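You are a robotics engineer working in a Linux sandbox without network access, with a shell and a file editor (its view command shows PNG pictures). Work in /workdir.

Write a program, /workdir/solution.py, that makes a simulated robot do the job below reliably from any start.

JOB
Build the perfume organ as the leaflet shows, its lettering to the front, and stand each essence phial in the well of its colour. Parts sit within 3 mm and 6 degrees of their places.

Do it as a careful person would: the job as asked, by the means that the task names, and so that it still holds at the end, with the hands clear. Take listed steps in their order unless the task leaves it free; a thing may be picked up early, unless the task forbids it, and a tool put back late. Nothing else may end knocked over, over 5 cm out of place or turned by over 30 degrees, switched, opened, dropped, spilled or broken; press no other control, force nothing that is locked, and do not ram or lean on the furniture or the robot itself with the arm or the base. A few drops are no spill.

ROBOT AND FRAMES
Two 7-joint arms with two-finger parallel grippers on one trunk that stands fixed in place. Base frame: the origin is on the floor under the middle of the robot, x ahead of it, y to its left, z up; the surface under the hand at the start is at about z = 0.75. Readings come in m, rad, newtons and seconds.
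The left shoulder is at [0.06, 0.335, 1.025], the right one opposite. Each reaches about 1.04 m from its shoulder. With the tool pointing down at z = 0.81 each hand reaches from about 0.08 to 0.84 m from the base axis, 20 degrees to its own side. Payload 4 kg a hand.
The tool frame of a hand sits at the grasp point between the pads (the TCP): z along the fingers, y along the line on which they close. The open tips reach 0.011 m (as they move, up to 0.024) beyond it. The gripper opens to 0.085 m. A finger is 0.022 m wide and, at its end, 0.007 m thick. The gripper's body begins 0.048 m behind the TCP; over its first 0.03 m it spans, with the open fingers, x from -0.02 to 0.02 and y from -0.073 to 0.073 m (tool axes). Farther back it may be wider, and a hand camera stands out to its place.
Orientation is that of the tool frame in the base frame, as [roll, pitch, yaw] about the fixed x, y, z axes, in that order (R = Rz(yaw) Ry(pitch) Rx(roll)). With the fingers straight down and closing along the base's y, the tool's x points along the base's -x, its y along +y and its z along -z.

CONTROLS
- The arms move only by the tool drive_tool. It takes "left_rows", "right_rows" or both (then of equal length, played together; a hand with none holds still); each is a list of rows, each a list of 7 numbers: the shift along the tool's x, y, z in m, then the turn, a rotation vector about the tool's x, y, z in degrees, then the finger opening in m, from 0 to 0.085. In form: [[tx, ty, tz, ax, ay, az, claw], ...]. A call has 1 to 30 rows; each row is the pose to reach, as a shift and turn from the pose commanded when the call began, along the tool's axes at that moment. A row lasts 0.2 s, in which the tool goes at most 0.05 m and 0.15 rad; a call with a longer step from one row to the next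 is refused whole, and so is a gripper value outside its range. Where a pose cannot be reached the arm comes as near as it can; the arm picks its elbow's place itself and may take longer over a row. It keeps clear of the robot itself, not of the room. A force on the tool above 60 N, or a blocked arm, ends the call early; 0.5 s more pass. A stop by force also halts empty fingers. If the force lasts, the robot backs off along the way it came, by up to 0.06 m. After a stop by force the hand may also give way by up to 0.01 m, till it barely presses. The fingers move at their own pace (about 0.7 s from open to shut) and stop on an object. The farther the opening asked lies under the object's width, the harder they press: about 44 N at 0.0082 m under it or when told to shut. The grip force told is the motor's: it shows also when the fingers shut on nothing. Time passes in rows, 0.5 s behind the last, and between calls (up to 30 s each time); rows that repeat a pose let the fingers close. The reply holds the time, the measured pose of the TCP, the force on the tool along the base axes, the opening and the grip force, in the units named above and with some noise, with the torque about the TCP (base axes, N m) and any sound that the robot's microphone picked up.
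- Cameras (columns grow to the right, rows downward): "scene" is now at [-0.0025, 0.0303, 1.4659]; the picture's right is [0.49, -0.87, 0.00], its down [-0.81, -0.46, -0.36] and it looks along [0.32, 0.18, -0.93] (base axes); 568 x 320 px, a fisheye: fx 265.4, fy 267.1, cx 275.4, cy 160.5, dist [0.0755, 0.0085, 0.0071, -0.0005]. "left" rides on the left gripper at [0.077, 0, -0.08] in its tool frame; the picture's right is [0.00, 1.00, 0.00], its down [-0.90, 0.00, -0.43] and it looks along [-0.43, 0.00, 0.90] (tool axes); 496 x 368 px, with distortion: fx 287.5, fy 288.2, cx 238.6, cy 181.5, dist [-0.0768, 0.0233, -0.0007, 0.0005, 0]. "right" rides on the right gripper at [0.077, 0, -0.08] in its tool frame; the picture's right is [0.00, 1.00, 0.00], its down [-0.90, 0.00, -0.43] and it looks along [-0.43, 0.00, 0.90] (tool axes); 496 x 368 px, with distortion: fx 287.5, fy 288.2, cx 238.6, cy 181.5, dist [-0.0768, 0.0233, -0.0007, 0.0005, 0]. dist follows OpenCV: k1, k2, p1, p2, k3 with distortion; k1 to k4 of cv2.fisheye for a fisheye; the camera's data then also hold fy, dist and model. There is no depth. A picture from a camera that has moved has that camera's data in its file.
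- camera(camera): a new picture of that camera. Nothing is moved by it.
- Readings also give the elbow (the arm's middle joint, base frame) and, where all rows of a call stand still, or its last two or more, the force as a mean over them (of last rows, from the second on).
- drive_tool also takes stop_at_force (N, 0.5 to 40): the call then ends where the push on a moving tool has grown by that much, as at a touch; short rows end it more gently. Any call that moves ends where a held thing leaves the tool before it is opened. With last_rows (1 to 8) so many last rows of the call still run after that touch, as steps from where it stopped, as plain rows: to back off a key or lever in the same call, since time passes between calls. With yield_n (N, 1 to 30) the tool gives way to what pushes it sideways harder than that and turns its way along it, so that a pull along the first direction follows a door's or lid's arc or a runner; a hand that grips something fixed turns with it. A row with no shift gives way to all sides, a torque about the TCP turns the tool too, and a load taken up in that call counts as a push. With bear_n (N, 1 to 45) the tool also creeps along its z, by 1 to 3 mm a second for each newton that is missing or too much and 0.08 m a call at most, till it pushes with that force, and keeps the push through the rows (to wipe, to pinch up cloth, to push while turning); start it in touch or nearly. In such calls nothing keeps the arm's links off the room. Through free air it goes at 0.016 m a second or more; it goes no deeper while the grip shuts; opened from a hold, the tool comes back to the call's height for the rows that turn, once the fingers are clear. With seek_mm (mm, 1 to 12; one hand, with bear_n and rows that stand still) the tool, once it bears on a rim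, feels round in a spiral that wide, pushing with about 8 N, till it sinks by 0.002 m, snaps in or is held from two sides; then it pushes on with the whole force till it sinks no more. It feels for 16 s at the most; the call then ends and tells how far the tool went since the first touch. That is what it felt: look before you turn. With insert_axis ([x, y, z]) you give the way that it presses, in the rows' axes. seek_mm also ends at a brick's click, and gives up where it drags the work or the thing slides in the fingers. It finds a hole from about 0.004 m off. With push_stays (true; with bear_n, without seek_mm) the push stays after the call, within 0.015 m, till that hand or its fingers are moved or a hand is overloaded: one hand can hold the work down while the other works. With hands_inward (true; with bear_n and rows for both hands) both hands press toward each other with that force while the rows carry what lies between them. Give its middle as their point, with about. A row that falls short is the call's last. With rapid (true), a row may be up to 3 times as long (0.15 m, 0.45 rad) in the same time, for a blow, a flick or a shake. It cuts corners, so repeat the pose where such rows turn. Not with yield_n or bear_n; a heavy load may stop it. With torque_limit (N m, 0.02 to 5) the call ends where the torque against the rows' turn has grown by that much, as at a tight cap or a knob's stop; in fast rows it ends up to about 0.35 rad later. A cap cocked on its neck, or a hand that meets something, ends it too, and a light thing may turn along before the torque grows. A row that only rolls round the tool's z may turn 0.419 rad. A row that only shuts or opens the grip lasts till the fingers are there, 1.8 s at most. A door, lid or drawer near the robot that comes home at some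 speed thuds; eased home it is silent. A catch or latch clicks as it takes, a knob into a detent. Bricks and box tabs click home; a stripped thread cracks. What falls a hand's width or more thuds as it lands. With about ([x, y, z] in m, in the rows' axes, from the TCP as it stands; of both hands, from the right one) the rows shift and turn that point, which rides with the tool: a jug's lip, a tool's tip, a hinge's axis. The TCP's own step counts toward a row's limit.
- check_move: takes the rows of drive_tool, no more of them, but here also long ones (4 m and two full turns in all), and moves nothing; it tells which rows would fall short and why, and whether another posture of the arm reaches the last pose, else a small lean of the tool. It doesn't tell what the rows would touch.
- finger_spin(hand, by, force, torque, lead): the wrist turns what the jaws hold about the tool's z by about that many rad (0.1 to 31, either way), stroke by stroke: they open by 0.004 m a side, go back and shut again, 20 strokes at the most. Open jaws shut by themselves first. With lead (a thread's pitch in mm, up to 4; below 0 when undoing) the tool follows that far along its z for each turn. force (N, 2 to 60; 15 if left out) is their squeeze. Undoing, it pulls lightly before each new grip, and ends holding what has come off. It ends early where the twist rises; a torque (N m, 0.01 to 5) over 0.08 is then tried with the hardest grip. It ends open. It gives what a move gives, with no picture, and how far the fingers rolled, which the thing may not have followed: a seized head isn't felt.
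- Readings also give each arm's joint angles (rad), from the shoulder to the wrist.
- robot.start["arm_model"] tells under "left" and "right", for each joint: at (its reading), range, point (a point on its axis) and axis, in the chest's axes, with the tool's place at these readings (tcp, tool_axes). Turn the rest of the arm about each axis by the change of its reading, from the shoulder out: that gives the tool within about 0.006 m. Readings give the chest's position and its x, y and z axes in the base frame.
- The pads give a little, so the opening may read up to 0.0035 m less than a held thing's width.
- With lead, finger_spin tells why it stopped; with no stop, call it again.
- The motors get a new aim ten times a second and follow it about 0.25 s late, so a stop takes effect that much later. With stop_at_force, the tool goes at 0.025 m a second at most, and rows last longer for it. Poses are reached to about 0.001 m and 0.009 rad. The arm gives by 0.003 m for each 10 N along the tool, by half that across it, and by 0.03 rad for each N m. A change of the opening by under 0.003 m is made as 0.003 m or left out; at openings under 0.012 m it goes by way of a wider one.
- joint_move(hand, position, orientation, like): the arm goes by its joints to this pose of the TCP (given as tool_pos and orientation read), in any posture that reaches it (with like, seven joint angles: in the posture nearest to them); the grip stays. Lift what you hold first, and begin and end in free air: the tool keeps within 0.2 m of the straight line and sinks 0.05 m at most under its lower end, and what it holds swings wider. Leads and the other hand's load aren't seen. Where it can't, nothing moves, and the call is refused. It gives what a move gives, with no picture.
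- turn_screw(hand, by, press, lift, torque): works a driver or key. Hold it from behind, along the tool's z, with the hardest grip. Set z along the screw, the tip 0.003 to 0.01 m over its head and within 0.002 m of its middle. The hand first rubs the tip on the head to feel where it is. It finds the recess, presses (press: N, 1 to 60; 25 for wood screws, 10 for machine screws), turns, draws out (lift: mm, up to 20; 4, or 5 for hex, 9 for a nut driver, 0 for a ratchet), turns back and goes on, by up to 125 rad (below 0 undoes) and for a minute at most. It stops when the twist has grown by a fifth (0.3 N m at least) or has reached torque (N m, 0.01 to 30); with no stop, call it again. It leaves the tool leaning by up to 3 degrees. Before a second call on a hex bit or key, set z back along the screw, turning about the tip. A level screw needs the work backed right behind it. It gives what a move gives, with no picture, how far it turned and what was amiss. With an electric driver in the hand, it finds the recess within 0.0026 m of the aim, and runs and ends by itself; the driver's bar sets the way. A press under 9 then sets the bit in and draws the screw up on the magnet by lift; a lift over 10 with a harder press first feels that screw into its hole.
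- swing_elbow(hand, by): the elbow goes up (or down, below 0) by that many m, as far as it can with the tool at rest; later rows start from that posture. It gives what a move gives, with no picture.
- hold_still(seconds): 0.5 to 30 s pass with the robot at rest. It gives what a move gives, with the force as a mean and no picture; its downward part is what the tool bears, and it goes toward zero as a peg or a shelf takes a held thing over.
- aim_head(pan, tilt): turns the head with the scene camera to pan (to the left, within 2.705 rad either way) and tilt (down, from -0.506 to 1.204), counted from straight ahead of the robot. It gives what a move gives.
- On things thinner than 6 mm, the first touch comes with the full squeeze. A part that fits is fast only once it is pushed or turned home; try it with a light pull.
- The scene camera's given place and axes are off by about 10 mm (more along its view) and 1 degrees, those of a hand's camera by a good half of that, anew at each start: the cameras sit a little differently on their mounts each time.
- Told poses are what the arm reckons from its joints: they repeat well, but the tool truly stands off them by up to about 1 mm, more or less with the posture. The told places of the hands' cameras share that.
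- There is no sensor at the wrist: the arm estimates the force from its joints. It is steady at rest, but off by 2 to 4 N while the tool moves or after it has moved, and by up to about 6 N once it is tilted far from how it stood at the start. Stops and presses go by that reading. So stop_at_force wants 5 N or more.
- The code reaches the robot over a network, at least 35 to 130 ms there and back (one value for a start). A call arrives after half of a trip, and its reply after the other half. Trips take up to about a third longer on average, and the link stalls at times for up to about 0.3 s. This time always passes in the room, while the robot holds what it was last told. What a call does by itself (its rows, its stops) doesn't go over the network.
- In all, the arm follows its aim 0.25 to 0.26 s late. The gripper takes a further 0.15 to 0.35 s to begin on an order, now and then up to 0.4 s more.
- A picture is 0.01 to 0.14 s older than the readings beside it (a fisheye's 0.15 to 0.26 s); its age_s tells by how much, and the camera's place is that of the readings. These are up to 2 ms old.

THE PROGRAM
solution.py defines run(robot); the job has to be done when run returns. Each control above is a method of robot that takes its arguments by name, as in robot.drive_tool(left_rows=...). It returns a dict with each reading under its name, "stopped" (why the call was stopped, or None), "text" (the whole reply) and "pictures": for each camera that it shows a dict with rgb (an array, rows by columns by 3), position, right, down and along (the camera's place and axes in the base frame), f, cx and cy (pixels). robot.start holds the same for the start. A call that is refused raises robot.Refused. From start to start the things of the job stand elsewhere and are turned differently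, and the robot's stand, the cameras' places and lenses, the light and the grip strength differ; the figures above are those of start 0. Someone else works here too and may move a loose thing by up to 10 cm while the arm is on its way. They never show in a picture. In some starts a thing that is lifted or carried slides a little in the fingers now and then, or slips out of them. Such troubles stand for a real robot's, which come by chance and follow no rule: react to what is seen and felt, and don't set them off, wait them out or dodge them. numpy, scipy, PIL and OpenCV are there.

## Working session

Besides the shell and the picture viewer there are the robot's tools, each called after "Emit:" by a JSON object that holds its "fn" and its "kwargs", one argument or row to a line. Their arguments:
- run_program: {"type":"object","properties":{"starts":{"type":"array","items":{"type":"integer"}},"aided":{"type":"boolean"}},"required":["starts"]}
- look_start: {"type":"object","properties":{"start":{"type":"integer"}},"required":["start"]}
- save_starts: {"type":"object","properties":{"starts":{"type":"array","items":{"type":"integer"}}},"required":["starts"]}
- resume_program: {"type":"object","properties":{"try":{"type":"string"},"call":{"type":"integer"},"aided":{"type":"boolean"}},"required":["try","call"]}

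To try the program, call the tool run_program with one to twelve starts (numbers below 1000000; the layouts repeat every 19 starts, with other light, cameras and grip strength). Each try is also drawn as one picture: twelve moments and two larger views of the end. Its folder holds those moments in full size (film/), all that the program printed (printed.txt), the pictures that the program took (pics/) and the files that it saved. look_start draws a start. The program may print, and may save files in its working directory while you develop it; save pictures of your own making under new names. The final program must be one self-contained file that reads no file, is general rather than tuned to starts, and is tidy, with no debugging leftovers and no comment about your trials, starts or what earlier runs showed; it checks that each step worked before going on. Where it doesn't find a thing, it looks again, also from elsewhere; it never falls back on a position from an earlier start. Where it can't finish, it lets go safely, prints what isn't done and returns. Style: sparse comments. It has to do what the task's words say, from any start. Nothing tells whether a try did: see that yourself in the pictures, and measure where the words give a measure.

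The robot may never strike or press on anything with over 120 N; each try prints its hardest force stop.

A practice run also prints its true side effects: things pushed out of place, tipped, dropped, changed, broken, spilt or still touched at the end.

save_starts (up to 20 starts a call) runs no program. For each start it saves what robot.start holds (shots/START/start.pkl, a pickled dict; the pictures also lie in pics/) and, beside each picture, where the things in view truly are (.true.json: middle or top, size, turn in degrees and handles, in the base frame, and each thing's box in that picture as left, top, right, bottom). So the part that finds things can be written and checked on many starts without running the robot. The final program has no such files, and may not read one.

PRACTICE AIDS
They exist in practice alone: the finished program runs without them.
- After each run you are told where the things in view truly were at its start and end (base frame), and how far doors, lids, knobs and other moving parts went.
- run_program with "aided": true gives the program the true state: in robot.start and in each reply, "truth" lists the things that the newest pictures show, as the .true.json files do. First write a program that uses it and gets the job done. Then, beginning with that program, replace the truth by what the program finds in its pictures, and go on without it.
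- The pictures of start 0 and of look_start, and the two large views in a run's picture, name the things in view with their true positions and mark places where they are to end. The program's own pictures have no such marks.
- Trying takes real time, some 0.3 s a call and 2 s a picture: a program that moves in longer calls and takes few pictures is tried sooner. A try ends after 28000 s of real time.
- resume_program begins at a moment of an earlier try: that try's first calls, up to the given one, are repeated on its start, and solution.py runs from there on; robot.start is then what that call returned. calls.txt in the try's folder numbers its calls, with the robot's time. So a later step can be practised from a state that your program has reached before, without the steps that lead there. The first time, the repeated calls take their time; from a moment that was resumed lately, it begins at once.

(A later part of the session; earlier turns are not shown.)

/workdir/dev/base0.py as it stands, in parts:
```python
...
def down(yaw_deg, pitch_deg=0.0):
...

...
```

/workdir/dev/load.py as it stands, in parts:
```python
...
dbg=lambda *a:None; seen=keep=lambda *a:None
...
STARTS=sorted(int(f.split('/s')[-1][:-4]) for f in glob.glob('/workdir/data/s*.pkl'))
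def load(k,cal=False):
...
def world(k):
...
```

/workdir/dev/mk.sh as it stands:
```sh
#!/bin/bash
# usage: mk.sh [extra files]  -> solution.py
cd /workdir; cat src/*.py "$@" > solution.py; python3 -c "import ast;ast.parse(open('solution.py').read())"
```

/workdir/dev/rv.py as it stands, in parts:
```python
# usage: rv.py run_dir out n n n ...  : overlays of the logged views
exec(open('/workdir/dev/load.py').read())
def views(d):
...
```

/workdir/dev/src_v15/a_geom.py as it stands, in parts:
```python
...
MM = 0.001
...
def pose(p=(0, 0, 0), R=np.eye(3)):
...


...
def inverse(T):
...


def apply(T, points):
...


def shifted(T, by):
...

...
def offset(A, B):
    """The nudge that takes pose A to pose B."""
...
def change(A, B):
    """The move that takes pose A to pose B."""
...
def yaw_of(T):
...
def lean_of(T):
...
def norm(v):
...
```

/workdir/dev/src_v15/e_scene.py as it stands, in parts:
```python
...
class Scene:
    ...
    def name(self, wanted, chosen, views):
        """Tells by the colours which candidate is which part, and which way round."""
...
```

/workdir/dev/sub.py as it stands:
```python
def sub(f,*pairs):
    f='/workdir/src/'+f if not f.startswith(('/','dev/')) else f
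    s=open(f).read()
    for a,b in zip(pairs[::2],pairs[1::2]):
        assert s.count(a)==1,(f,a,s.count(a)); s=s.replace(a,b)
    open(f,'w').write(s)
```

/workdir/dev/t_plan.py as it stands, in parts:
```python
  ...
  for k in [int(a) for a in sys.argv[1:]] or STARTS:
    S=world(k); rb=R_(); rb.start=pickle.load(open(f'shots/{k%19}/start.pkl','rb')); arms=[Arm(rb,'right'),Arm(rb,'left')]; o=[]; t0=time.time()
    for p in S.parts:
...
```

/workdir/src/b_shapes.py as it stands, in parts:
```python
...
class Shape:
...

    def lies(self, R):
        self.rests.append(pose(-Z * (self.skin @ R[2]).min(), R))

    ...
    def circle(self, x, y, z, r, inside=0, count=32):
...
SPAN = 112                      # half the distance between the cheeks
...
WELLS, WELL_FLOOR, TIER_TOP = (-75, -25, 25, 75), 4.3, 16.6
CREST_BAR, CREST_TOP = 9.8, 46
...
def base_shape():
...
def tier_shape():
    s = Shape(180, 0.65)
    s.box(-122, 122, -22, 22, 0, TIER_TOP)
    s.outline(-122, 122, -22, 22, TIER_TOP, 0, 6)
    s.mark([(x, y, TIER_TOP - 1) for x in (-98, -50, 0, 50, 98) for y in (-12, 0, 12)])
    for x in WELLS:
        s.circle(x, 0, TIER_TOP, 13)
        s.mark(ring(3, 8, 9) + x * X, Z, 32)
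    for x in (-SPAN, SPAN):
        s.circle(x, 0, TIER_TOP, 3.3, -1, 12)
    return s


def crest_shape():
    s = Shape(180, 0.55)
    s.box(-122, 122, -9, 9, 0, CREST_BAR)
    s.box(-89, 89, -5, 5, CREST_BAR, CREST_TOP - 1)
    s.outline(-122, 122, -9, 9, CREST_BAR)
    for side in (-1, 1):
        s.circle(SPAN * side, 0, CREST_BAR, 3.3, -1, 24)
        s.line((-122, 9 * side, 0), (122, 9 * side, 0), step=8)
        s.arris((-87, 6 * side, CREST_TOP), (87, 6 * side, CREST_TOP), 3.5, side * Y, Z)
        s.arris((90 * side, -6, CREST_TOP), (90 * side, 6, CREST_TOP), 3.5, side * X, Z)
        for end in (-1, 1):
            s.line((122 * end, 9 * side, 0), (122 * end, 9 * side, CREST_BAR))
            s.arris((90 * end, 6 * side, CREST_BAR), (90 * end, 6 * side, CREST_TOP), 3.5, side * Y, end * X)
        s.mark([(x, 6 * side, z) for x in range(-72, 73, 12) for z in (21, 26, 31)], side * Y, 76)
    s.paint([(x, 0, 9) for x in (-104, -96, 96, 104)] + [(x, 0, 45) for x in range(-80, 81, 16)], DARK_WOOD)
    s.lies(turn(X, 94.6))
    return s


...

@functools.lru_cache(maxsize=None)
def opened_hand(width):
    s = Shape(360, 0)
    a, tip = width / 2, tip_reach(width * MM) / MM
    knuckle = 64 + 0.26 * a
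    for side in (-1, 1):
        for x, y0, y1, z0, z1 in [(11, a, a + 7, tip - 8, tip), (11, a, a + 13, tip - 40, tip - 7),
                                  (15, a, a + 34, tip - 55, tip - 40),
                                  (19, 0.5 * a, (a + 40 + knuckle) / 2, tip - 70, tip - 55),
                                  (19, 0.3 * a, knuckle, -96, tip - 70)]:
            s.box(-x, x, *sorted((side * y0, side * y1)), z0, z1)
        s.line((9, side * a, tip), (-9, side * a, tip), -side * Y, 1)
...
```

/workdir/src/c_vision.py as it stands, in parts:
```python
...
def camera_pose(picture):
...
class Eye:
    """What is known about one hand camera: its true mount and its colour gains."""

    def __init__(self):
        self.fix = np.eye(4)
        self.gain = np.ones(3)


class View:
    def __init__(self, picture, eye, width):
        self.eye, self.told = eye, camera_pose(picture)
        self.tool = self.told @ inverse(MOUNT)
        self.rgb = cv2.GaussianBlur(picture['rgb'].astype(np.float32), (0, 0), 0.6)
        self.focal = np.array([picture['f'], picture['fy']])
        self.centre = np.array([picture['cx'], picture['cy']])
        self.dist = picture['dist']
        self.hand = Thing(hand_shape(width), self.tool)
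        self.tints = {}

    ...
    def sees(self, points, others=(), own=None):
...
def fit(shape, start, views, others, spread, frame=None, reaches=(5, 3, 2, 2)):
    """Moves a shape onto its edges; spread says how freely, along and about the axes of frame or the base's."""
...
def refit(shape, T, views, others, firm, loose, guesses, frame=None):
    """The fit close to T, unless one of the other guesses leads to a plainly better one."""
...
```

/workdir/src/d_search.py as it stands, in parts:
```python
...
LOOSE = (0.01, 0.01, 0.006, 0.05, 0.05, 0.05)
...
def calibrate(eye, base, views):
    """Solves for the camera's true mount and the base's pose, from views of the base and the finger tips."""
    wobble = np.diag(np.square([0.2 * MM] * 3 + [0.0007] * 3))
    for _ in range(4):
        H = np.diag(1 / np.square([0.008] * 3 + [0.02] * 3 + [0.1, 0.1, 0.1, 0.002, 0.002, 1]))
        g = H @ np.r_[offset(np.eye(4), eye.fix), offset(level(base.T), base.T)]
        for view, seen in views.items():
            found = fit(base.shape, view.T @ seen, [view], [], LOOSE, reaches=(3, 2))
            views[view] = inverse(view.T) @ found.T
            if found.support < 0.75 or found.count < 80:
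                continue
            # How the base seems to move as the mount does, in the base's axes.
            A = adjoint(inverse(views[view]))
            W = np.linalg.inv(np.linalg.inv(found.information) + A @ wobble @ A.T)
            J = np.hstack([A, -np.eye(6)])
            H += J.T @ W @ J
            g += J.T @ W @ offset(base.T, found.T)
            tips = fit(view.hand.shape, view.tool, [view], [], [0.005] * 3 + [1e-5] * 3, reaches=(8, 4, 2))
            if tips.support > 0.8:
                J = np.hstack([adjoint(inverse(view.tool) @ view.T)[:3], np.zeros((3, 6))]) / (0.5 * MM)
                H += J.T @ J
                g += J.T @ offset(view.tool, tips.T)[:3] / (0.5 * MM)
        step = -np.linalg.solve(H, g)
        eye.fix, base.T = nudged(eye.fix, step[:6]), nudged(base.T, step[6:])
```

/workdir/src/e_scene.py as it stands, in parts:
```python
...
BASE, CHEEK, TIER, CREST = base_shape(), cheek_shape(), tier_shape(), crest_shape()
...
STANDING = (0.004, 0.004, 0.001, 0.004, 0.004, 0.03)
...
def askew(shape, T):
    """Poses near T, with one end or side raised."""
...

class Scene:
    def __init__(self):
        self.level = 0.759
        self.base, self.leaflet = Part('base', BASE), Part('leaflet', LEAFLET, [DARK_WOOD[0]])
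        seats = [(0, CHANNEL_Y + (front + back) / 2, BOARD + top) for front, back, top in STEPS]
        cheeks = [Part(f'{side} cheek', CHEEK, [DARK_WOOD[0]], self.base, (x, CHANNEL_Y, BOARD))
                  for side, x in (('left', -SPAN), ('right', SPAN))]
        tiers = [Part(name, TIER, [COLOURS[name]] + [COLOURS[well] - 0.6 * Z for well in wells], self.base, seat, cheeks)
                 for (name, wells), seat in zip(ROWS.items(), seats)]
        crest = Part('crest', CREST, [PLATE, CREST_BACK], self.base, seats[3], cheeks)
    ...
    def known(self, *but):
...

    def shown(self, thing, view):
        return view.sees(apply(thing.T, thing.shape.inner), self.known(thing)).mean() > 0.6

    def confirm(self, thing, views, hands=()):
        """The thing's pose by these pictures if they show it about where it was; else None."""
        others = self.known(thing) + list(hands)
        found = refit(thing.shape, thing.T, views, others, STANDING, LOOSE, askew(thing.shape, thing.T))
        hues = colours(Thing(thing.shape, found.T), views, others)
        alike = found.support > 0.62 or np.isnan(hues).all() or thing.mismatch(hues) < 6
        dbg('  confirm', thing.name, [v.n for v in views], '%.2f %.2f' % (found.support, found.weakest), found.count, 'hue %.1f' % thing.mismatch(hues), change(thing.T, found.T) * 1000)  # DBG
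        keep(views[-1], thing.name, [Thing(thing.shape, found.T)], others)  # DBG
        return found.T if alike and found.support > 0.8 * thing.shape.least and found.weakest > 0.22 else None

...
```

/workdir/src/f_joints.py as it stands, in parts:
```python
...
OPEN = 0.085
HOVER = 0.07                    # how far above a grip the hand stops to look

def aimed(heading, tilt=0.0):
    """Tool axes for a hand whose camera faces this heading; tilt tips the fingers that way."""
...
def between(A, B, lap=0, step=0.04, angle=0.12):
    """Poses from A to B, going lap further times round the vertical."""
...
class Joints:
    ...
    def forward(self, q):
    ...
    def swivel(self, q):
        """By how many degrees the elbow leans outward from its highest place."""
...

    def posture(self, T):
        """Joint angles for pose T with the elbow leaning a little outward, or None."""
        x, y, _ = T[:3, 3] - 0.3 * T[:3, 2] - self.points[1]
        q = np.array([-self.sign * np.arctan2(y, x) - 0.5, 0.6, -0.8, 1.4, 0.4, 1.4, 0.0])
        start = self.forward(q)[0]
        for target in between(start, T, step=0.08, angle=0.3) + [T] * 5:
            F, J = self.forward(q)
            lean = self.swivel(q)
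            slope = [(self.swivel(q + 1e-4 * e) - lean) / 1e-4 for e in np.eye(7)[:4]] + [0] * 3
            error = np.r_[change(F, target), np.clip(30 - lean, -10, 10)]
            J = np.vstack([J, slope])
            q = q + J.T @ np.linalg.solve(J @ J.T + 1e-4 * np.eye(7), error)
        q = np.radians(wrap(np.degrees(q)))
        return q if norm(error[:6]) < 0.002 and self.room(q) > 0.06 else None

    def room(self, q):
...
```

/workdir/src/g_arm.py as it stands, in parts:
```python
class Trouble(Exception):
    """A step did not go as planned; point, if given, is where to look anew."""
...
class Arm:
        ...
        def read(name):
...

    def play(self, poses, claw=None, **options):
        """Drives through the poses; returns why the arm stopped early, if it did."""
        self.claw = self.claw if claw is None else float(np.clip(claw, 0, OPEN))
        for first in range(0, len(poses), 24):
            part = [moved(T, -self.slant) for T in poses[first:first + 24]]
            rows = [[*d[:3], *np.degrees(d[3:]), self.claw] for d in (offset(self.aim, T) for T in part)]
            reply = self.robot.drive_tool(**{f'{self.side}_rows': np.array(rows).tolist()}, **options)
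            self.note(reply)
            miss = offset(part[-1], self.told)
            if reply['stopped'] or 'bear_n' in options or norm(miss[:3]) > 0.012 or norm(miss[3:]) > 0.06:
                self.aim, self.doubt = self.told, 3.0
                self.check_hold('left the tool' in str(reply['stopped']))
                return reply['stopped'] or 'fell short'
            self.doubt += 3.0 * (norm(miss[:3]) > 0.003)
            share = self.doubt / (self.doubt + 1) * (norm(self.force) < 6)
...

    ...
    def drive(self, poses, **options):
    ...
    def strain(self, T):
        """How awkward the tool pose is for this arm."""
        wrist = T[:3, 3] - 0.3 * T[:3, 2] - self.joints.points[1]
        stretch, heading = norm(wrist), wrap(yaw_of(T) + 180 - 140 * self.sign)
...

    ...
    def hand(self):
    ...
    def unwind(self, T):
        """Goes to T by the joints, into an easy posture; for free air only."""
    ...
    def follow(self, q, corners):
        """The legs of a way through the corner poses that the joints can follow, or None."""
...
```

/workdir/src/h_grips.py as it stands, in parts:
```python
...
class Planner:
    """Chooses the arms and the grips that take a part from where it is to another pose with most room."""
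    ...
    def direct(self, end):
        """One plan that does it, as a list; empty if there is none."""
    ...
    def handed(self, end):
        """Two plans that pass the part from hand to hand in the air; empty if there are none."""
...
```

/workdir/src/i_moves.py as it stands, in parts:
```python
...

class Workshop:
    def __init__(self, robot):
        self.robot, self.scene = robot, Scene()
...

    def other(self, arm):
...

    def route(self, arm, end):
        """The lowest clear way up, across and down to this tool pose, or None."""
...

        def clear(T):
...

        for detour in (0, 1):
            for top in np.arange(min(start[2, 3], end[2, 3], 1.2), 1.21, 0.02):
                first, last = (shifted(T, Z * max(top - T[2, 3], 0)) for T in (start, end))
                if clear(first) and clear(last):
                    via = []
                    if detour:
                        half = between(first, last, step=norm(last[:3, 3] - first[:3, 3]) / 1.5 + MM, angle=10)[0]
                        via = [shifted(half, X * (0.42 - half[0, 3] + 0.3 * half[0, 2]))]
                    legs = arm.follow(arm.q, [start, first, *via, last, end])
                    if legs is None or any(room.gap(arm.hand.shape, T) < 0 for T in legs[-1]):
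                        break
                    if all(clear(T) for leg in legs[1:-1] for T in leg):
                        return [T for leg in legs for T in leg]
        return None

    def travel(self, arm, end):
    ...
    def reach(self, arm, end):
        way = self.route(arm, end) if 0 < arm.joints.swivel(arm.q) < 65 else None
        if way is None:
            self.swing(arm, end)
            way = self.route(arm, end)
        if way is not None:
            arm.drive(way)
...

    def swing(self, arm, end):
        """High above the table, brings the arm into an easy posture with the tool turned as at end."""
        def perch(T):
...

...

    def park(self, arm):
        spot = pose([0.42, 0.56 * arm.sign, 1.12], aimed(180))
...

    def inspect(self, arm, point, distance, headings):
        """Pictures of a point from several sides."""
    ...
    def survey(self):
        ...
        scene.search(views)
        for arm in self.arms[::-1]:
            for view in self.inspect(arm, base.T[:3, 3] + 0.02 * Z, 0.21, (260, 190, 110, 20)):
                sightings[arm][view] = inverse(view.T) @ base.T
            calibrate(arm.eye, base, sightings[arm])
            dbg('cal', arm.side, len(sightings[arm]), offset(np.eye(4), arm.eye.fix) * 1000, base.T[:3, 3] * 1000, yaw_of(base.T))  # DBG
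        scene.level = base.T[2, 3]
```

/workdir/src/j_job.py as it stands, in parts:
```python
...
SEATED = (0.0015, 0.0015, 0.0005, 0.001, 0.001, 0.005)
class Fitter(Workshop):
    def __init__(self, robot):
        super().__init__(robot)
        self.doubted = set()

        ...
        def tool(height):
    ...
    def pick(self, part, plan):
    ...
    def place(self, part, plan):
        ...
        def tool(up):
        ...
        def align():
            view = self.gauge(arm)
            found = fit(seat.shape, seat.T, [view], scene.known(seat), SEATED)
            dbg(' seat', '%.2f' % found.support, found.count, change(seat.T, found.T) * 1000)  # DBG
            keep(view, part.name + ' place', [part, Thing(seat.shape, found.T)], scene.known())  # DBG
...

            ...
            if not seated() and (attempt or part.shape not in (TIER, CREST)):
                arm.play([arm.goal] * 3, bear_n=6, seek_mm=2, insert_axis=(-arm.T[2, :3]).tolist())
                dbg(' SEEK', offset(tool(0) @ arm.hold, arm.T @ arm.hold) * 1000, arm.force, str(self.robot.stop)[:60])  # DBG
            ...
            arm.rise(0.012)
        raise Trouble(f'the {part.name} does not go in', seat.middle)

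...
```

```bash
cd /workdir && cp -r src dev/src_v16 && python3 - <<'E'
exec(open('/workdir/dev/sub.py').read())
# crest hole, carcass
sub('b_shapes.py',
"s.circle(SPAN * side, 0, CREST_BAR, 3.3, -1, 24)","s.circle(SPAN * side, 0, CREST_BAR, 3.65, -1, 24)",
"s.circle(x, 0, TIER_TOP, 3.3, -1, 12)","s.circle(x, 0, TIER_TOP, 3.2, -1, 12)",
"""    def lies(self, R):""","""    def join(self, other, at):
        self.solids += [(lo + at, hi + at, is_round) for lo, hi, is_round in other.solids]
        self.edges = np.vstack([self.edges, other.edges + np.r_[at, np.zeros(6)]])

    def lies(self, R):""")
sub('c_vision.py',
'''    """What is known about one hand camera: its true mount and its colour gains."""

    def __init__(self):
        self.fix = np.eye(4)
''','''    """What is known about one hand camera: its true mount, the error of its told place and its colour gains."""

    def __init__(self):
        self.fix, self.bias = np.eye(4), np.zeros(3)
''',
"self.eye, self.told = eye, camera_pose(picture)","self.eye, self.told = eye, shifted(camera_pose(picture), eye.bias)")
sub('d_search.py',
"    for _ in range(4):\n        H = np.diag(1 / np.square([0.008]","    for stray in (0.035, 0.015, 0.006, 0.006):\n        H = np.diag(1 / np.square([0.008]",
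"            if found.support < 0.75 or found.count < 80:","            if found.support < 0.75 or found.count < 80 or norm(offset(base.T, found.T)[:2]) > stray:")
sub('e_scene.py',
"""class Scene:
""","""@functools.lru_cache(maxsize=None)
def carcass(parts):
    \"\"\"The base with these parts in their seats, as one shape.\"\"\"
    s = base_shape()
    for part in parts:
        s.join(part.shape, part.seat[:3, 3])
    return s


class Scene:
""",
"""    def shown(self, thing, view):
        return view.sees(apply(thing.T, thing.shape.inner), self.known(thing)).mean() > 0.6
""","""    def body(self, thing):
        \"\"\"The shape by which a thing is measured, for the base with the frame built on it; and the other things.\"\"\"
        built = tuple(part for part in self.parts if part.on is thing and part.shape in (CHEEK, TIER) and part.placed)
        return carcass(built) if built else thing.shape, self.known(thing, *built)

    def shown(self, thing, view):
        shape, others = self.body(thing)
        return view.sees(apply(thing.T, shape.inner), others).mean() > (0.4 if thing is self.base else 0.6)
""",
"""        others = self.known(thing) + list(hands)
        found = refit(thing.shape, thing.T, views, others, STANDING, LOOSE, askew(thing.shape, thing.T))
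""","""        shape, others = self.body(thing)
        others += hands
        found = refit(shape, thing.T, views, others, STANDING, LOOSE, askew(shape, thing.T))
""")
sub('j_job.py',
"""            found = fit(seat.shape, seat.T, [view], scene.known(seat), SEATED)
""","""            shape, others = scene.body(seat)
            found = fit(shape, seat.T, [view], others, SEATED)
""",
"seek_mm=2,","seek_mm=min(2 + attempt // 2 + self.misses[part], 4),",
"""        raise Trouble(f'the {part.name} does not go in', seat.middle)""","""        self.misses[part] += 1
        raise Trouble(f'the {part.name} does not go in', seat.middle)""",
"self.doubted = set()","self.doubted, self.misses = set(), collections.Counter()")
sub('i_moves.py',
"""        for detour in (0, 1):
            for top in np.arange(min(start[2, 3], end[2, 3], 1.2), 1.21, 0.02):
                first, last = (shifted(T, Z * max(top - T[2, 3], 0)) for T in (start, end))
                if clear(first) and clear(last):
                    via = []
                    if detour:
                        half = between(first, last, step=norm(last[:3, 3] - first[:3, 3]) / 1.5 + MM, angle=10)[0]
                        via = [shifted(half, X * (0.42 - half[0, 3] + 0.3 * half[0, 2]))]
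                    legs = arm.follow(arm.q, [start, first, *via, last, end])
                    if legs is None or any(room.gap(arm.hand.shape, T) < 0 for T in legs[-1]):
                        break
                    if all(clear(T) for leg in legs[1:-1] for T in leg):
                        return [T for leg in legs for T in leg]
        return None
""","""        for detour in range(4):
            for top in np.arange(min(start[2, 3], end[2, 3], 1.2), 1.21, 0.02):
                first, last = (shifted(T, Z * max(top - T[2, 3], 0)) for T in (start, end))
                via = detours(first, last, arm.sign)[detour]
                if all(map(clear, (first, last, *via))):
                    legs = arm.follow(arm.q, [start, first, *via, last, end])
                    if legs is None or any(room.gap(arm.hand.shape, T) < 0 for T in legs[-1]):
                        break
                    if all(clear(T) for leg in legs[1:-1] for T in leg):
                        self.detour = detour  # DBG
                        return [T for leg in legs for T in leg]
        return None
""",
"""class Workshop:
""","""def perch(T, z, sign):
    \"\"\"A pose near T at height z, with the tool upright, in which the arm's joints have room to all sides.\"\"\"
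    x, y = np.clip(T[:2, 3] * [1, sign], (0.38, 0.05), (0.48, 0.45))
    return pose([x, y * sign, z], aimed(yaw_of(T) + 180))


def detours(A, B, sign):
    \"\"\"Lists of poses to pass between A and B, for ever more awkward turns of the tool.\"\"\"
    half = between(A, B, step=norm(B[:3, 3] - A[:3, 3]) / 1.5 + MM, angle=10)[0]
    hub = pose(perch(half, half[2, 3], sign)[:3, 3], aimed(140 * sign))
    return [], [shifted(half, X * (0.42 - half[0, 3] + 0.3 * half[0, 2]))], [hub], \\
        [pose(A[:3, 3], aimed(yaw_of(A) + 180)), hub, pose(B[:3, 3], aimed(yaw_of(B) + 180))]


class Workshop:
""",
"""        way = self.route(arm, end) if 0 < arm.joints.swivel(arm.q) < 65 else None
        if way is None:
            self.swing(arm, end)
            way = self.route(arm, end)
""","""        way = self.route(arm, end)
        if way is None or abs(arm.joints.swivel(arm.q) - 33) > (52 if arm.held else 33):
            self.unwind(arm)
            way = self.route(arm, end)
""")
s=open('src/i_moves.py').read(); a=s.index('    def swing('); b=s.index('    def park(')
s=s[:a]+'''    def unwind(self, arm):
        """High above the table, brings the arm into an easy posture."""
        high = perch(arm.goal, 1.13, arm.sign)
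        way = self.route(arm, high)
        if way is not None:
            arm.drive(way)
            dbg(' NOTE unwind', arm.side, arm.held.name) if arm.held else 0  # DBG
            arm.unwind(high)

'''+s[b:]
open('src/i_moves.py','w').write(s)
sub('i_moves.py',
"""        for arm in self.arms[::-1]:
            for view in self.inspect(arm, base.T[:3, 3] + 0.02 * Z, 0.21, (260, 190, 110, 20)):""","""        places = {}
        for arm in self.arms[::-1]:
            for view in self.inspect(arm, base.T[:3, 3] + 0.02 * Z, 0.21, (260, 190, 110, 20)):""",
"""yaw_of(base.T))  # DBG
""","""yaw_of(base.T))  # DBG
            places[arm] = base.T[:3, 3]
        for arm in self.arms:
            gap = places[self.other(arm)] - places[arm]
            if norm(gap) < 4 * MM:
                arm.correct(gap / 2)
                base.T = pose(places[arm] + gap / 2, base.T[:3, :3])
""")
sub('g_arm.py',
"""    def play(self, poses""","""    def correct(self, by):
        \"\"\"Takes into account that the tool stands off its readings by this much.\"\"\"
        self.eye.bias = self.eye.bias + by
        self.slant[:3] += by

    def play(self, poses""")
E
cat > dev/t_route.py <<'E'
exec(open('/workdir/dev/load.py').read())
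import random
class R_: pass
rng=np.random.default_rng(1)
def lean(J,q,want):
    T=J.forward(q)[0]
    for _ in range(30):
        F,Jc=J.forward(q); l=J.swivel(q); s=[(J.swivel(q+1e-4*e)-l)/1e-4 for e in np.eye(7)[:4]]+[0]*3
        A=np.vstack([Jc,s]); n=q+A.T@np.linalg.solve(A@A.T+1e-4*np.eye(7),np.r_[change(F,T),np.clip(want-l,-3,3)])
        if J.room(n)<0.1: break
        q=n
    return q
for k in [int(a) for a in sys.argv[1:]] or STARTS:
    S=world(k); rb=R_(); rb.start=pickle.load(open(f'shots/{k%19}/start.pkl','rb')); W=Workshop(rb); W.scene=S; S.level=S.base.T[2,3]; o=[]; t0=time.time()
    for p in S.parts:
        if p.T is None: p.T=p.home; continue
        P=Planner(S,W.arms,p); b=P.direct(p.home) or P.handed(p.home)
        for pl in b:
            a=pl.arm; ot=W.other(a); ot.T=pose([.42,.56*ot.sign,1.12],aimed(180)); r=''
            a.T=a.aim=shifted(pl.pick@pl.grip.T,.03*Z); a.claw=a.width=pl.grip.width; a.held=p; a.hold=inverse(pl.grip.T)
            for sw in (10,35,62):
                q=a.joints.posture(a.T); a.q=lean(a.joints,q,sw)
                w=W.route(a,shifted(pl.place@pl.grip.T,.05*Z)); r+='X' if w is None else str(W.detour)
            a.held=None; o.append(r if r=='000' else p.name[:3]+':'+r)
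        p.T=p.home
    print(k,'%.0fs'%(time.time()-t0),*[x for x in o if x!='000'],flush=True)
E
cat /tmp/bash_jobs.1000/57354ee85380/stdout | tail -6; (timeout 560 python3 dev/t_route.py 19 22 30 39 40 42 44 46 & timeout 560 python3 dev/t_route.py 47 48 50 51 52 54 56; wait)
```

```text
44 56s missing [] bad []
46 56s missing [] bad []
47 52s missing [] bad []
48 66s missing [] bad []
50 54s missing [] bad []
51 54s missing [] bad []
47 38s yel:002 gre:00X whi:00X ora:00X
19 42s yel:02X gre:00X whi:00X ora:00X red:00X
48 49s lef:122 yel:12X gre:12X whi:00X
22 58s rig:222 cre:00X yel:00X gre:00X whi:2XX ora:XXX
50 40s lef:00X yel:00X gre:00X whi:00X red:00X
30 37s
39 32s
51 50s yel:00X gre:002 whi:00X
40 42s yel:002 gre:00X whi:00X str:00X
52 56s yel:22X gre:12X whi:00X
42 34s cre:X00 gre:00X whi:001
54 27s yel:00X gre:002 whi:00X ora:00X
44 24s red:002 bro:00X
56 27s yel:002 gre:00X whi:00X red:00X
46 38s yel:22X gre:22X whi:00X ora:22X
```

```bash
cd /workdir && cat > dev/t_x.py <<'E'
exec(open('/workdir/dev/t_route.py').read().split('for k in')[0])
for k,name in ((22,'orange phial'),(22,'cream tier'),(46,'yellow phial'),(19,'red phial'),(50,'left cheek')):
    S=world(k); rb=R_(); rb.start=pickle.load(open(f'shots/{k%19}/start.pkl','rb')); W=Workshop(rb); W.scene=S; S.level=S.base.T[2,3]
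    for p in S.parts:
        if p.name==name: break
        p.T=p.home
    pl=Planner(S,W.arms,p).direct(p.home)[0]; a=pl.arm
    A=shifted(pl.pick@pl.grip.T,.03*Z); B=shifted(pl.place@pl.grip.T,.05*Z)
    print(k,name,a.side,*['%s h%.0f t%.0f q%s'%(T[:3,3],yaw_of(T)+180,180-lean_of(T),a.joints.posture(T)) for T in (A,B)],sep='\n  ')
    for sw in (35,62):
      q0=lean(a.joints,a.joints.posture(A),sw)
      for top in (1.02,1.1):
        f,l=pose([*A[:2,3],top],A[:3,:3]),pose([*B[:2,3],top],B[:3,:3])
        for d in (0,2):
            c=[A,f,*detours(f,l,a.sign)[d],l,B]; q=q0
            for i,(P,Q) in enumerate(zip(c,c[1:])):
                r=[a.joints.follow(q,between(P,Q,lap)) for lap in (0,1,-1)]; ok=[x for x in r if x[1]>.06]
                if not ok: print('   sw',sw,top,'detour',d,'leg',i,'of',len(c)-1,r[0][0],'%.2f'%r[0][1],'swivel %.0f'%a.joints.swivel(r[0][0])); break
                q=ok[0][0]
            else: print('   sw',sw,top,d,'ok',q,'swivel %.0f'%a.joints.swivel(q))
E
python3 dev/t_x.py
```

```text
22
  orange phial
  left
  [ 0.56 -0.15  0.86] h146 t0 q[ 0.66  1.19 -0.52  0.5   0.48  1.51 -0.31]
  [0.65 0.09 0.98] h88 t0 q[ 0.2   0.93 -0.59  0.71  0.46  1.59  1.04]
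   sw 35 1.02 detour 0 leg 0 of 3 [ 0.77  1.25 -0.58 -0.01  0.58  1.9  -0.18] -1.00 swivel 138
   sw 35 1.02 detour 2 leg 0 of 4 [ 0.77  1.25 -0.58 -0.01  0.58  1.9  -0.18] -1.00 swivel 138
   sw 35 1.1 detour 0 leg 0 of 3 [ 0.75  1.22 -0.59  0.06  0.58  1.87 -0.21] -1.00 swivel 48
   sw 35 1.1 detour 2 leg 0 of 4 [ 0.75  1.22 -0.59  0.06  0.58  1.87 -0.21] -1.00 swivel 48
   sw 62 1.02 detour 0 leg 0 of 3 [ 0.79  1.26 -1.06 -0.03  1.07  1.89 -0.17] -1.00 swivel -154
   sw 62 1.02 detour 2 leg 0 of 4 [ 0.79  1.26 -1.06 -0.03  1.07  1.89 -0.17] -1.00 swivel -154
   sw 62 1.1 detour 0 leg 0 of 3 [ 0.75  1.23 -1.08  0.06  1.06  1.88 -0.22] -1.00 swivel 71
   sw 62 1.1 detour 2 leg 0 of 4 [ 0.75  1.23 -1.08  0.06  1.06  1.88 -0.22] -1.00 swivel 71
22
  cream tier
  left
  [0.45 0.33 0.81] h90 t0 q[-0.56  0.71 -0.82  2.    0.76  0.76  0.85]
  [0.58 0.1  0.93] h178 t0 q[ 0.09  0.8  -0.69  1.2   0.5   1.3  -0.72]
   sw 35 1.02 0 ok [ 0.12  0.78 -0.63  1.2   0.45  1.29 -0.69] swivel 27
   sw 35 1.02 2 ok [ 0.12  0.79 -0.64  1.2   0.45  1.29 -0.69] swivel 27
   sw 35 1.1 0 ok [ 0.1   0.79 -0.67  1.2   0.48  1.3  -0.71] swivel 29
   sw 35 1.1 2 ok [ 0.1   0.8  -0.68  1.2   0.49  1.3  -0.71] swivel 29
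   sw 62 1.02 0 ok [ 0.    0.89 -0.95  1.2   0.7   1.38 -0.84] swivel 43
   sw 62 1.02 2 ok [ 0.    0.88 -0.94  1.2   0.69  1.38 -0.84] swivel 42
   sw 62 1.1 0 ok [-0.    0.89 -0.96  1.2   0.71  1.39 -0.85] swivel 43
   sw 62 1.1 2 ok [ 0.    0.88 -0.95  1.2   0.7   1.38 -0.84] swivel 43
46
  yellow phial
  left
  [ 0.52 -0.21  0.86] h270 t15 q[ 0.58  1.06 -0.58  0.9   0.36  1.08 -2.55]
  [0.54 0.18 0.98] h0 t15 q[-0.27  0.55 -0.98  1.65  0.7   1.04  2.23]
   sw 35 1.02 detour 0 leg 1 of 3 [ 0.31  0.61 -0.6   1.23  0.33  1.13 -3.13] -1.00 swivel 22
   sw 35 1.02 2 ok [-0.4   1.01 -1.68  1.64  1.25  1.56  1.85] swivel 74
   sw 35 1.1 detour 0 leg 0 of 3 [ 0.85  1.12 -0.64 -0.2   0.49  2.   -2.39] -1.00 swivel -147
   sw 35 1.1 detour 2 leg 0 of 4 [ 0.85  1.12 -0.64 -0.2   0.49  2.   -2.39] -1.00 swivel -147
   sw 62 1.02 detour 0 leg 1 of 3 [ 0.3   0.93 -1.21  0.96  0.84  1.42 -3.08] -1.00 swivel 57
   sw 62 1.02 detour 2 leg 2 of 4 [-0.3   1.19 -2.01  1.56  1.43  1.93  1.81] 0.05 swivel 97
   sw 62 1.1 detour 0 leg 0 of 3 [ 0.89  1.09 -1.12 -0.19  0.99  1.96 -2.35] -1.00 swivel -118
   sw 62 1.1 detour 2 leg 0 of 4 [ 0.89  1.09 -1.12 -0.19  0.99  1.96 -2.35] -1.00 swivel -118
19
  red phial
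  left
  [ 0.3  -0.09  0.86] h151 t0 q[ 0.6   0.77 -0.75  1.62  0.6   1.   -1.04]
  [0.4  0.18 0.95] h360 t0 q[-0.36  0.5  -1.11  1.86  0.5   1.1   2.2 ]
   sw 35 1.02 0 ok [-0.41  1.09 -1.82  1.86  1.04  1.65  1.6 ] swivel 81
   sw 35 1.02 2 ok [-0.42  1.05 -1.79  1.86  1.01  1.61  1.63] swivel 78
   sw 35 1.1 0 ok [-0.4   1.11 -1.84  1.86  1.05  1.67  1.59] swivel 82
   sw 35 1.1 2 ok [-0.41  1.06 -1.8   1.86  1.02  1.62  1.62] swivel 78
   sw 62 1.02 detour 0 leg 1 of 3 [-0.12  1.21 -2.15  1.69  1.09  2.06  0.87] -1.00 swivel 104
   sw 62 1.02 detour 2 leg 2 of 4 [-0.19  1.21 -2.14  1.69  1.09  2.05  0.83] -1.00 swivel 103
   sw 62 1.1 detour 0 leg 1 of 3 [ 0.02  0.99 -2.05  1.42  0.99  2.05  0.33] -1.00 swivel 92
   sw 62 1.1 detour 2 leg 2 of 4 [-0.12  0.99 -2.05  1.44  0.98  2.05  0.25] -1.00 swivel 92
50
  left cheek
  left
  [ 0.52 -0.2   0.87] h269 t20 q[ 0.49  0.99 -0.6   1.04  0.3   0.96 -2.48]
  [0.43 0.26 0.91] h359 t20 q[-0.73  0.46 -1.29  2.25  1.06  0.69  1.87]
   sw 35 1.02 detour 0 leg 1 of 3 [ 0.16  0.41 -0.65  1.58  0.23  0.89 -3.06] -1.00 swivel 17
   sw 35 1.02 2 ok [-0.66  1.14 -1.89  2.25  1.39  1.55  1.5 ] swivel 83
   sw 35 1.1 detour 0 leg 1 of 3 [ 0.08  0.29 -0.68  1.47  0.16  1.1  -3.09] -1.00 swivel 14
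   sw 35 1.1 detour 2 leg 1 of 4 [ 0.11  0.63 -1.05  1.08  0.54  1.7  -0.29] 0.01 swivel 40
   sw 62 1.02 detour 0 leg 1 of 3 [ 0.12  0.84 -1.26  1.25  0.79  1.21 -3.14] -1.00 swivel 54
   sw 62 1.02 detour 2 leg 2 of 4 [-0.2   1.1  -1.94  1.61  1.17  2.05  0.59] -1.00 swivel 89
   sw 62 1.1 detour 0 leg 1 of 3 [ 0.18  0.79 -1.3   1.04  0.75  1.42 -3.07] -1.00 swivel 56
   sw 62 1.1 detour 2 leg 1 of 4 [ 0.6   1.02 -1.24  0.17  0.9   2.05 -1.64] -1.00 swivel 72
```

```bash
cd /workdir && sed -n 195,203p runs/016_start24/calls.txt | cut -c1-260; cat dev/x1.py | head -40; grep -l check_move dev/*.py runs/*/solution.py | head -3
```

```text
195 361.8 s drive_tool
196 365.5 s drive_tool
197 366.4 s drive_tool
198 366.5 s camera
199 367.4 s drive_tool
200 369.2 s drive_tool
201 369.2 s camera
202 373.7 s drive_tool
203 374.8 s drive_tool

def run(robot):
    np.set_printoptions(precision=2,suppress=True)
    print(robot.start["left joints allow a turn about the tool's z of"])
    t=robot.start['time_s']
    for pos,h,tilt in (([.46,0,1.13],270,15),([.46,0,1.13],250,15),([.46,0,1.13],225,15),([.46,0,1.13],180,15),([.46,0,1.13],90,15),([.46,0,1.13],0,15),([.46,0,1.13],270,15),([.46,0,1.13],270,0),([.46,.1,1.13],270,30),([.46,.1,1.2],0,15),([.46,.1,1.13],90,15)):
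        try:
            r=robot.joint_move(hand='left',position=pos,orientation=Rotation.from_matrix(aimed(h,tilt)).as_euler('xyz').tolist()); print(h,tilt,'ok',r['left_joint angles'],round(r['time_s']-t,1),r['left_width']); t=r['time_s']
        except robot.Refused as x: print(h,tilt,'refused',x)
runs/005_start0/solution.py
```

```bash
cd /workdir && cat > dev/x2.py <<'E'

import pickle
dbg=seen=keep=lambda *a:None
def run(robot):
    np.set_printoptions(precision=2,suppress=True,linewidth=160)
    W=Workshop(robot); W.scene.base.T=None
    r,a=W.arms
    r.drive(between(r.goal,pose([.42,-.56,1.12],aimed(180))))
    log=[]
    P=lambda x,y,h,t=0,z=1.08: pose([x,y,z],aimed(h,t))
    for T in (P(.3,-.09,151),P(.4,.18,260),P(.4,.18,180),P(.4,.18,70),P(.4,.18,0),P(.3,-.09,151),P(.4,.18,0),P(.5,-.15,150),P(.52,-.2,270,15,1.0),P(.42,.1,140),P(.54,.18,0,15),P(.36,-.1,170),P(.4,.18,0,30),P(.36,-.1,100),P(.4,.18,270,40),P(.4,.3,140),P(.3,.35,0)):
        way=between(a.goal,T); q0=a.q; pred,room=a.joints.follow(q0,way)
        c=robot.check_move(left_rows=[[*d[:3],*np.degrees(d[3:]),.085] for d in [offset(a.aim,t) for t in way[::-3][::-1]]])
        st=a.play(way); log.append((q0,way,a.q,st))
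        print('%3.0f %3.0f'%(a.joints.swivel(a.q),a.joints.swivel(pred)),a.q,pred,'%.2f'%room,st, c['text'][:150].replace('\n',' ') if st or room<.06 or len(log)<2 else '')
    print(list(c.keys())[:8])
    pickle.dump(log,open('paths.pkl','wb'))
E
dev/mk.sh dev/x2.py
```

```text
(no output)
```

Emit:
{"fn": "run_program", "kwargs": {
  "starts": [0],
  "aided": true
}}

```text
start 0: the program crashed; ended at 3 s after 1 calls; force stops 0; side effects: none; picture: runs/019_start0/film.png
truly, at the start (base frame, m): organ base middle [0.388, 0.1, 0.77], turned -90.0 degrees; stepped cheek middle [0.476, -0.218, 0.845], turned -180.0 degrees; stepped cheek middle [0.528, -0.218, 0.845], turned -180.0 degrees; green tier middle [0.379, 0.39, 0.767], turned -90.0 degrees; brown essence phial middle [0.361, -0.272, 0.788], turned -69.0 degrees; black essence phial middle [0.303, -0.213, 0.788], turned -134.0 degrees; teal essence phial middle [0.419, -0.154, 0.788], turned -43.0 degrees; grey essence phial middle [0.361, -0.095, 0.788], turned -108.0 degrees; pink tier middle [0.455, 0.39, 0.767], turned -90.0 degrees; red essence phial middle [0.303, -0.095, 0.788], turned -160.0 degrees; purple essence phial middle [0.419, -0.272, 0.788], turned -17.0 degrees; pink essence phial middle [0.361, -0.154, 0.788], turned -95.0 degrees; blue essence phial middle [0.313, -0.26, 0.788], turned 116.0 degrees; cream tier middle [0.239, 0.363, 0.764], turned -91.0 degrees; yellow essence phial middle [0.419, -0.213, 0.788], turned -30.0 degrees; green essence phial middle [0.361, -0.213, 0.788], turned -82.0 degrees
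truly, at the end (base frame, m): organ base middle [0.388, 0.1, 0.77], turned -90.0 degrees; stepped cheek middle [0.476, -0.218, 0.845], turned -180.0 degrees; stepped cheek middle [0.528, -0.218, 0.845], turned -180.0 degrees; green tier middle [0.379, 0.39, 0.767], turned -90.0 degrees; brown essence phial middle [0.361, -0.272, 0.788], turned -69.0 degrees; black essence phial middle [0.303, -0.213, 0.788], turned -134.0 degrees; teal essence phial middle [0.419, -0.154, 0.788], turned -43.0 degrees; grey essence phial middle [0.361, -0.095, 0.788], turned -108.0 degrees; pink tier middle [0.455, 0.39, 0.767], turned -90.0 degrees; red essence phial middle [0.303, -0.095, 0.788], turned -160.0 degrees; purple essence phial middle [0.419, -0.272, 0.788], turned -17.0 degrees; pink essence phial middle [0.361, -0.154, 0.788], turned -95.0 degrees; blue essence phial middle [0.313, -0.26, 0.788], turned 116.0 degrees; cream tier middle [0.239, 0.363, 0.764], turned -91.0 degrees; yellow essence phial middle [0.419, -0.213, 0.788], turned -30.0 degrees; green essence phial middle [0.361, -0.213, 0.788], turned -82.0 degrees
Traceback (most recent call last):
  File "solution.py", line 1768, in run
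    r.drive(between(r.goal,pose([.42,-.56,1.12],aimed(180))))
    ~~~~~~~^^^^^^^^^^^^^^^^^^^^^^^^^^^^^^^^^^^^^^^^^^^^^^^^^^
  File "solution.py", line 1104, in drive
    raise Trouble(f'the {self.side} arm stopped: {stopped}')
<run_path>.Trouble: the right arm stopped: fell short
```

```bash
cd /workdir && python3 - <<'E'
exec(open('/workdir/dev/sub.py').read())
sub('dev/x2.py',"r.drive(between(r.goal,pose([.42,-.56,1.12],aimed(180))))","W.park(r)","for T in (P(.3,-.09,151)","for T in (P(.4,.1,80),P(.3,-.09,151)")
E
dev/mk.sh dev/x2.py
```

```text
(no output)
```

Emit:
{"fn": "run_program", "kwargs": {
  "starts": [0],
  "aided": true
}}

```text
start 0: the program ran to its end; ended at 87 s after 42 calls; force stops 0; side effects: none; picture: runs/020_start0/film.png
truly, at the start (base frame, m): organ base middle [0.388, 0.1, 0.77], turned -90.0 degrees; stepped cheek middle [0.476, -0.218, 0.845], turned -180.0 degrees; stepped cheek middle [0.528, -0.218, 0.845], turned -180.0 degrees; green tier middle [0.379, 0.39, 0.767], turned -90.0 degrees; brown essence phial middle [0.361, -0.272, 0.788], turned -69.0 degrees; black essence phial middle [0.303, -0.213, 0.788], turned -134.0 degrees; teal essence phial middle [0.419, -0.154, 0.788], turned -43.0 degrees; grey essence phial middle [0.361, -0.095, 0.788], turned -108.0 degrees; pink tier middle [0.455, 0.39, 0.767], turned -90.0 degrees; red essence phial middle [0.303, -0.095, 0.788], turned -160.0 degrees; purple essence phial middle [0.419, -0.272, 0.788], turned -17.0 degrees; pink essence phial middle [0.361, -0.154, 0.788], turned -95.0 degrees; blue essence phial middle [0.313, -0.26, 0.788], turned 116.0 degrees; cream tier middle [0.239, 0.363, 0.764], turned -91.0 degrees; yellow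 essence phial middle [0.419, -0.213, 0.788], turned -30.0 degrees; green essence phial middle [0.361, -0.213, 0.788], turned -82.0 degrees
truly, at the end (base frame, m): organ base middle [0.388, 0.1, 0.77], turned -90.0 degrees; stepped cheek middle [0.476, -0.218, 0.845], turned -180.0 degrees; stepped cheek middle [0.528, -0.218, 0.845], turned -180.0 degrees; green tier middle [0.379, 0.39, 0.767], turned -90.0 degrees; brown essence phial middle [0.361, -0.272, 0.788], turned -69.0 degrees; black essence phial middle [0.303, -0.213, 0.788], turned -134.0 degrees; teal essence phial middle [0.419, -0.154, 0.788], turned -43.0 degrees; grey essence phial middle [0.361, -0.095, 0.788], turned -108.0 degrees; pink tier middle [0.455, 0.39, 0.767], turned -90.0 degrees; red essence phial middle [0.303, -0.095, 0.788], turned -160.0 degrees; purple essence phial middle [0.419, -0.272, 0.788], turned -17.0 degrees; pink essence phial middle [0.361, -0.154, 0.788], turned -95.0 degrees; blue essence phial middle [0.313, -0.26, 0.788], turned 116.0 degrees; cream tier middle [0.239, 0.363, 0.764], turned -91.0 degrees; yellow essence phial middle [0.419, -0.213, 0.788], turned -30.0 degrees; green essence phial middle [0.361, -0.213, 0.788], turned -82.0 degrees
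  7   7 [ 0.31  0.26 -0.37  1.47  0.09  1.43  1.06] [ 0.32  0.26 -0.36  1.46  0.09  1.43  1.06] 0.61 None every row is in reach
  8   8 [ 0.91  0.43 -0.24  1.21  0.1   1.52 -0.63] [ 0.91  0.43 -0.24  1.21  0.1   1.51 -0.62] 0.53 None 
 -2  -2 [ 0.58  0.14  0.2   1.6  -0.04  1.4  -1.77] [ 0.6   0.14  0.22  1.59 -0.03  1.41 -1.77] 0.55 None 
 -0  -1 [ 0.46  0.15  0.06  1.59 -0.01  1.41 -0.4 ] [ 0.47  0.15  0.07  1.59 -0.01  1.41 -0.4 ] 0.64 None 
  2   2 [ 0.29  0.15 -0.15  1.58  0.02  1.41  1.49] [ 0.3   0.15 -0.13  1.58  0.02  1.41  1.49] 0.64 None 
  3   4 [ 0.23  0.16 -0.22  1.58  0.03  1.41  2.69] [ 0.18  0.16 -0.27  1.58  0.04  1.41  2.68] 0.37 None 
  2   1 [ 1.02  0.42 -0.04  1.21  0.02  1.51 -0.56] [ 1.04  0.42 -0.02  1.22  0.01  1.51 -0.55] 0.52 None 
  3   4 [ 0.2   0.15 -0.25  1.59  0.04  1.4   2.69] [ 0.19  0.16 -0.27  1.58  0.04  1.41  2.68] 0.37 None 
  7 142 [ 0.82  1.02  0.14  0.08 -0.13  2.04 -0.17] [ 0.82  1.07  0.15 -0.03 -0.15  2.1  -0.31] -1.00 fell short left hand would fall short: row 8 (row 8: joint 6 at its end (1 is at the shoulder); short by 0.015 m and 0.105 rad; no clear posture reaches the last
  6 157 [ 0.82  1.01  0.14  0.09 -0.13  2.04 -0.18] [ 0.81  1.09  0.14 -0.08 -0.15  2.14 -0.29] -1.00 fell short left hand would fall short: row 1, 2, 3, 4, 5, 6 (row 1: joint 4, 6 at its end (1 is at the shoulder); short by 0.014 m and 0.297 rad; another posture
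 -3  -6 [ 0.69  0.27  0.17  1.43 -0.05  1.44  0.17] [ 0.84  0.79  0.16  0.58 -0.12  1.79 -0.11] -1.00 None every row is in reach
  5   5 [ 0.2   0.29 -0.21  1.44  0.18  1.18  2.69] [ 0.2   0.29 -0.21  1.44  0.18  1.17  2.7 ] 0.36 None 
 -8  -9 [ 1.09  0.53  0.26  1.05 -0.13  1.58 -0.7 ] [ 1.1   0.52  0.27  1.06 -0.14  1.58 -0.69] 0.40 None 
 -1  -1 [ 0.65 -0.15 -0.02  2.02  0.41  0.89  2.28] [ 0.65 -0.15 -0.02  2.02  0.41  0.89  2.27] 0.34 None 
  0   2 [ 0.97  0.53  0.02  1.04 -0.01  1.57  0.44] [ 0.95  0.52 -0.02  1.05  0.01  1.57  0.43] 0.43 None 
 -6  -7 [ 0.42  0.14  0.65  1.87 -0.77  1.42 -1.11] [ 0.44  0.14  0.67  1.87 -0.77  1.42 -1.11] 0.24 None 
 -2  -2 [ 0.41  0.07  0.35  1.68 -0.02  1.4   0.64] [ 0.41  0.07  0.35  1.68 -0.02  1.4   0.65] 0.30 None 
 11   9 [ 0.57 -0.22  0.52  1.92  0.11  1.42  3.06] [ 0.48 -0.2   0.45  1.91  0.09  1.42  3.09] -1.00 None every row is in reach
['stopped', 'text', 'every row is in reach', 'truth', 'pictures']
```

```bash
cd /workdir && python3 - <<'E'
exec(open('/workdir/dev/sub.py').read())
sub('f_joints.py',"np.clip(30 - lean, -10, 10)","np.clip(SWIVEL - lean, -10, 10)",
"HOVER = 0.07  ","SWIVEL = 18                     # by how many degrees an easy posture has the elbow leaning outward\nHOVER = 0.07  ",
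"q = np.array([-self.sign * np.arctan2(y, x) - 0.5, 0.6, -0.8, 1.4, 0.4, 1.4, 0.0])","q = np.array([-self.sign * np.arctan2(y, x) - 0.35, 0.6, -0.5, 1.4, 0.3, 1.4, 0.0])",
"""    def posture(self, T):""","""    def wrist(self, T):
        \"\"\"Where the wrist is from the shoulder, with the tool at pose T.\"\"\"
        return T[:3, 3] - 0.3 * T[:3, 2] - self.points[1]

    def ascent(self, T, z):
        \"\"\"Poses that lead from T to height z: straight up as far as the arm reaches, then in toward the shoulder.\"\"\"
        wrist, rise = self.wrist(T), max(z - T[2, 3], 0)
        out = norm(wrist[:2])
        lift = np.clip(np.sqrt(max(0.735 ** 2 - out ** 2, 0)) - wrist[2], 0, rise)
        inward = out - np.sqrt(max(0.69 ** 2 - (wrist[2] + rise) ** 2, 0.1))
        return [shifted(T, lift * Z)] + [shifted(T, np.r_[-inward / out * wrist[:2], rise])] * int(inward > 0)

    def posture(self, T):""",
"x, y, _ = T[:3, 3] - 0.3 * T[:3, 2] - self.points[1]","x, y, _ = self.wrist(T)")
sub('g_arm.py',"wrist = T[:3, 3] - 0.3 * T[:3, 2] - self.joints.points[1]","wrist = self.joints.wrist(T)")
sub('i_moves.py',
"""                first, last = (shifted(T, Z * max(top - T[2, 3], 0)) for T in (start, end))
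                via = detours(first, last, arm.sign)[detour]
                if all(map(clear, (first, last, *via))):
                    legs = arm.follow(arm.q, [start, first, *via, last, end])
""","""                up, down = arm.joints.ascent(start, top), arm.joints.ascent(end, top)
                corners = [*up, *detours(up[-1], down[-1], arm.sign)[detour], *down[::-1]]
                if all(map(clear, corners)):
                    legs = arm.follow(arm.q, [start, *corners, end])
""",
"abs(arm.joints.swivel(arm.q) - 33) > (52 if arm.held else 33)","abs(arm.joints.swivel(arm.q) - SWIVEL) > (55 if arm.held else 22)")
sub('dev/t_route.py',"for sw in (10,35,62):","for sw in (-4,18,40):","r+='X' if w is None else str(W.detour)","r+='X' if w is None else str(W.detour); SW.append(0 if w is None else a.joints.swivel(a.joints.follow(a.q,w)[0]))","o=[]; t0","o=[]; SW=[]; t0","flush=True)","np.reshape(SW,(-1,3)).min(0).round(),np.reshape(SW,(-1,3)).max(0).round(),flush=True)")
E
(timeout 560 python3 dev/t_route.py 19 22 30 39 40 42 44 46 & timeout 560 python3 dev/t_route.py 47 48 50 51 52 54 56; wait)
```

```text
47 24s [-4. 18. 39.] [19. 59. 84.]
19 27s yel:00X [-2. 20.  0.] [18. 61. 85.]
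48 29s lef:012 yel:112 gre:122 [-17.   2.  14.] [19. 68. 88.]
22 35s rig:222 whi:2XX ora:XXX [-29.  -5.   0.] [43. 66. 83.]
50 25s [-3.  1. 11.] [21. 62. 94.]
30 20s [-3. 19. 35.] [12. 47. 64.]
39 22s [-26.   1.  14.] [21. 65. 88.]
51 28s [-5. 17. 38.] [21. 57. 81.]
40 28s [-2. 20. 37.] [19. 60. 79.]
52 38s yel:222 gre:122 [-32.  -9.  12.] [31. 65. 80.]
42 32s cre:3X0 cre:020 [-31.   0.  37.] [17. 60. 96.]
54 25s [-2. 22. 35.] [18. 62. 87.]
44 24s str:00X [-2. 20.  0.] [11. 44. 64.]
56 25s [ -5.   5. -40.] [17. 61. 80.]
46 37s yel:122 gre:122 ora:022 [-35. -10.   9.] [21. 56. 82.]
```

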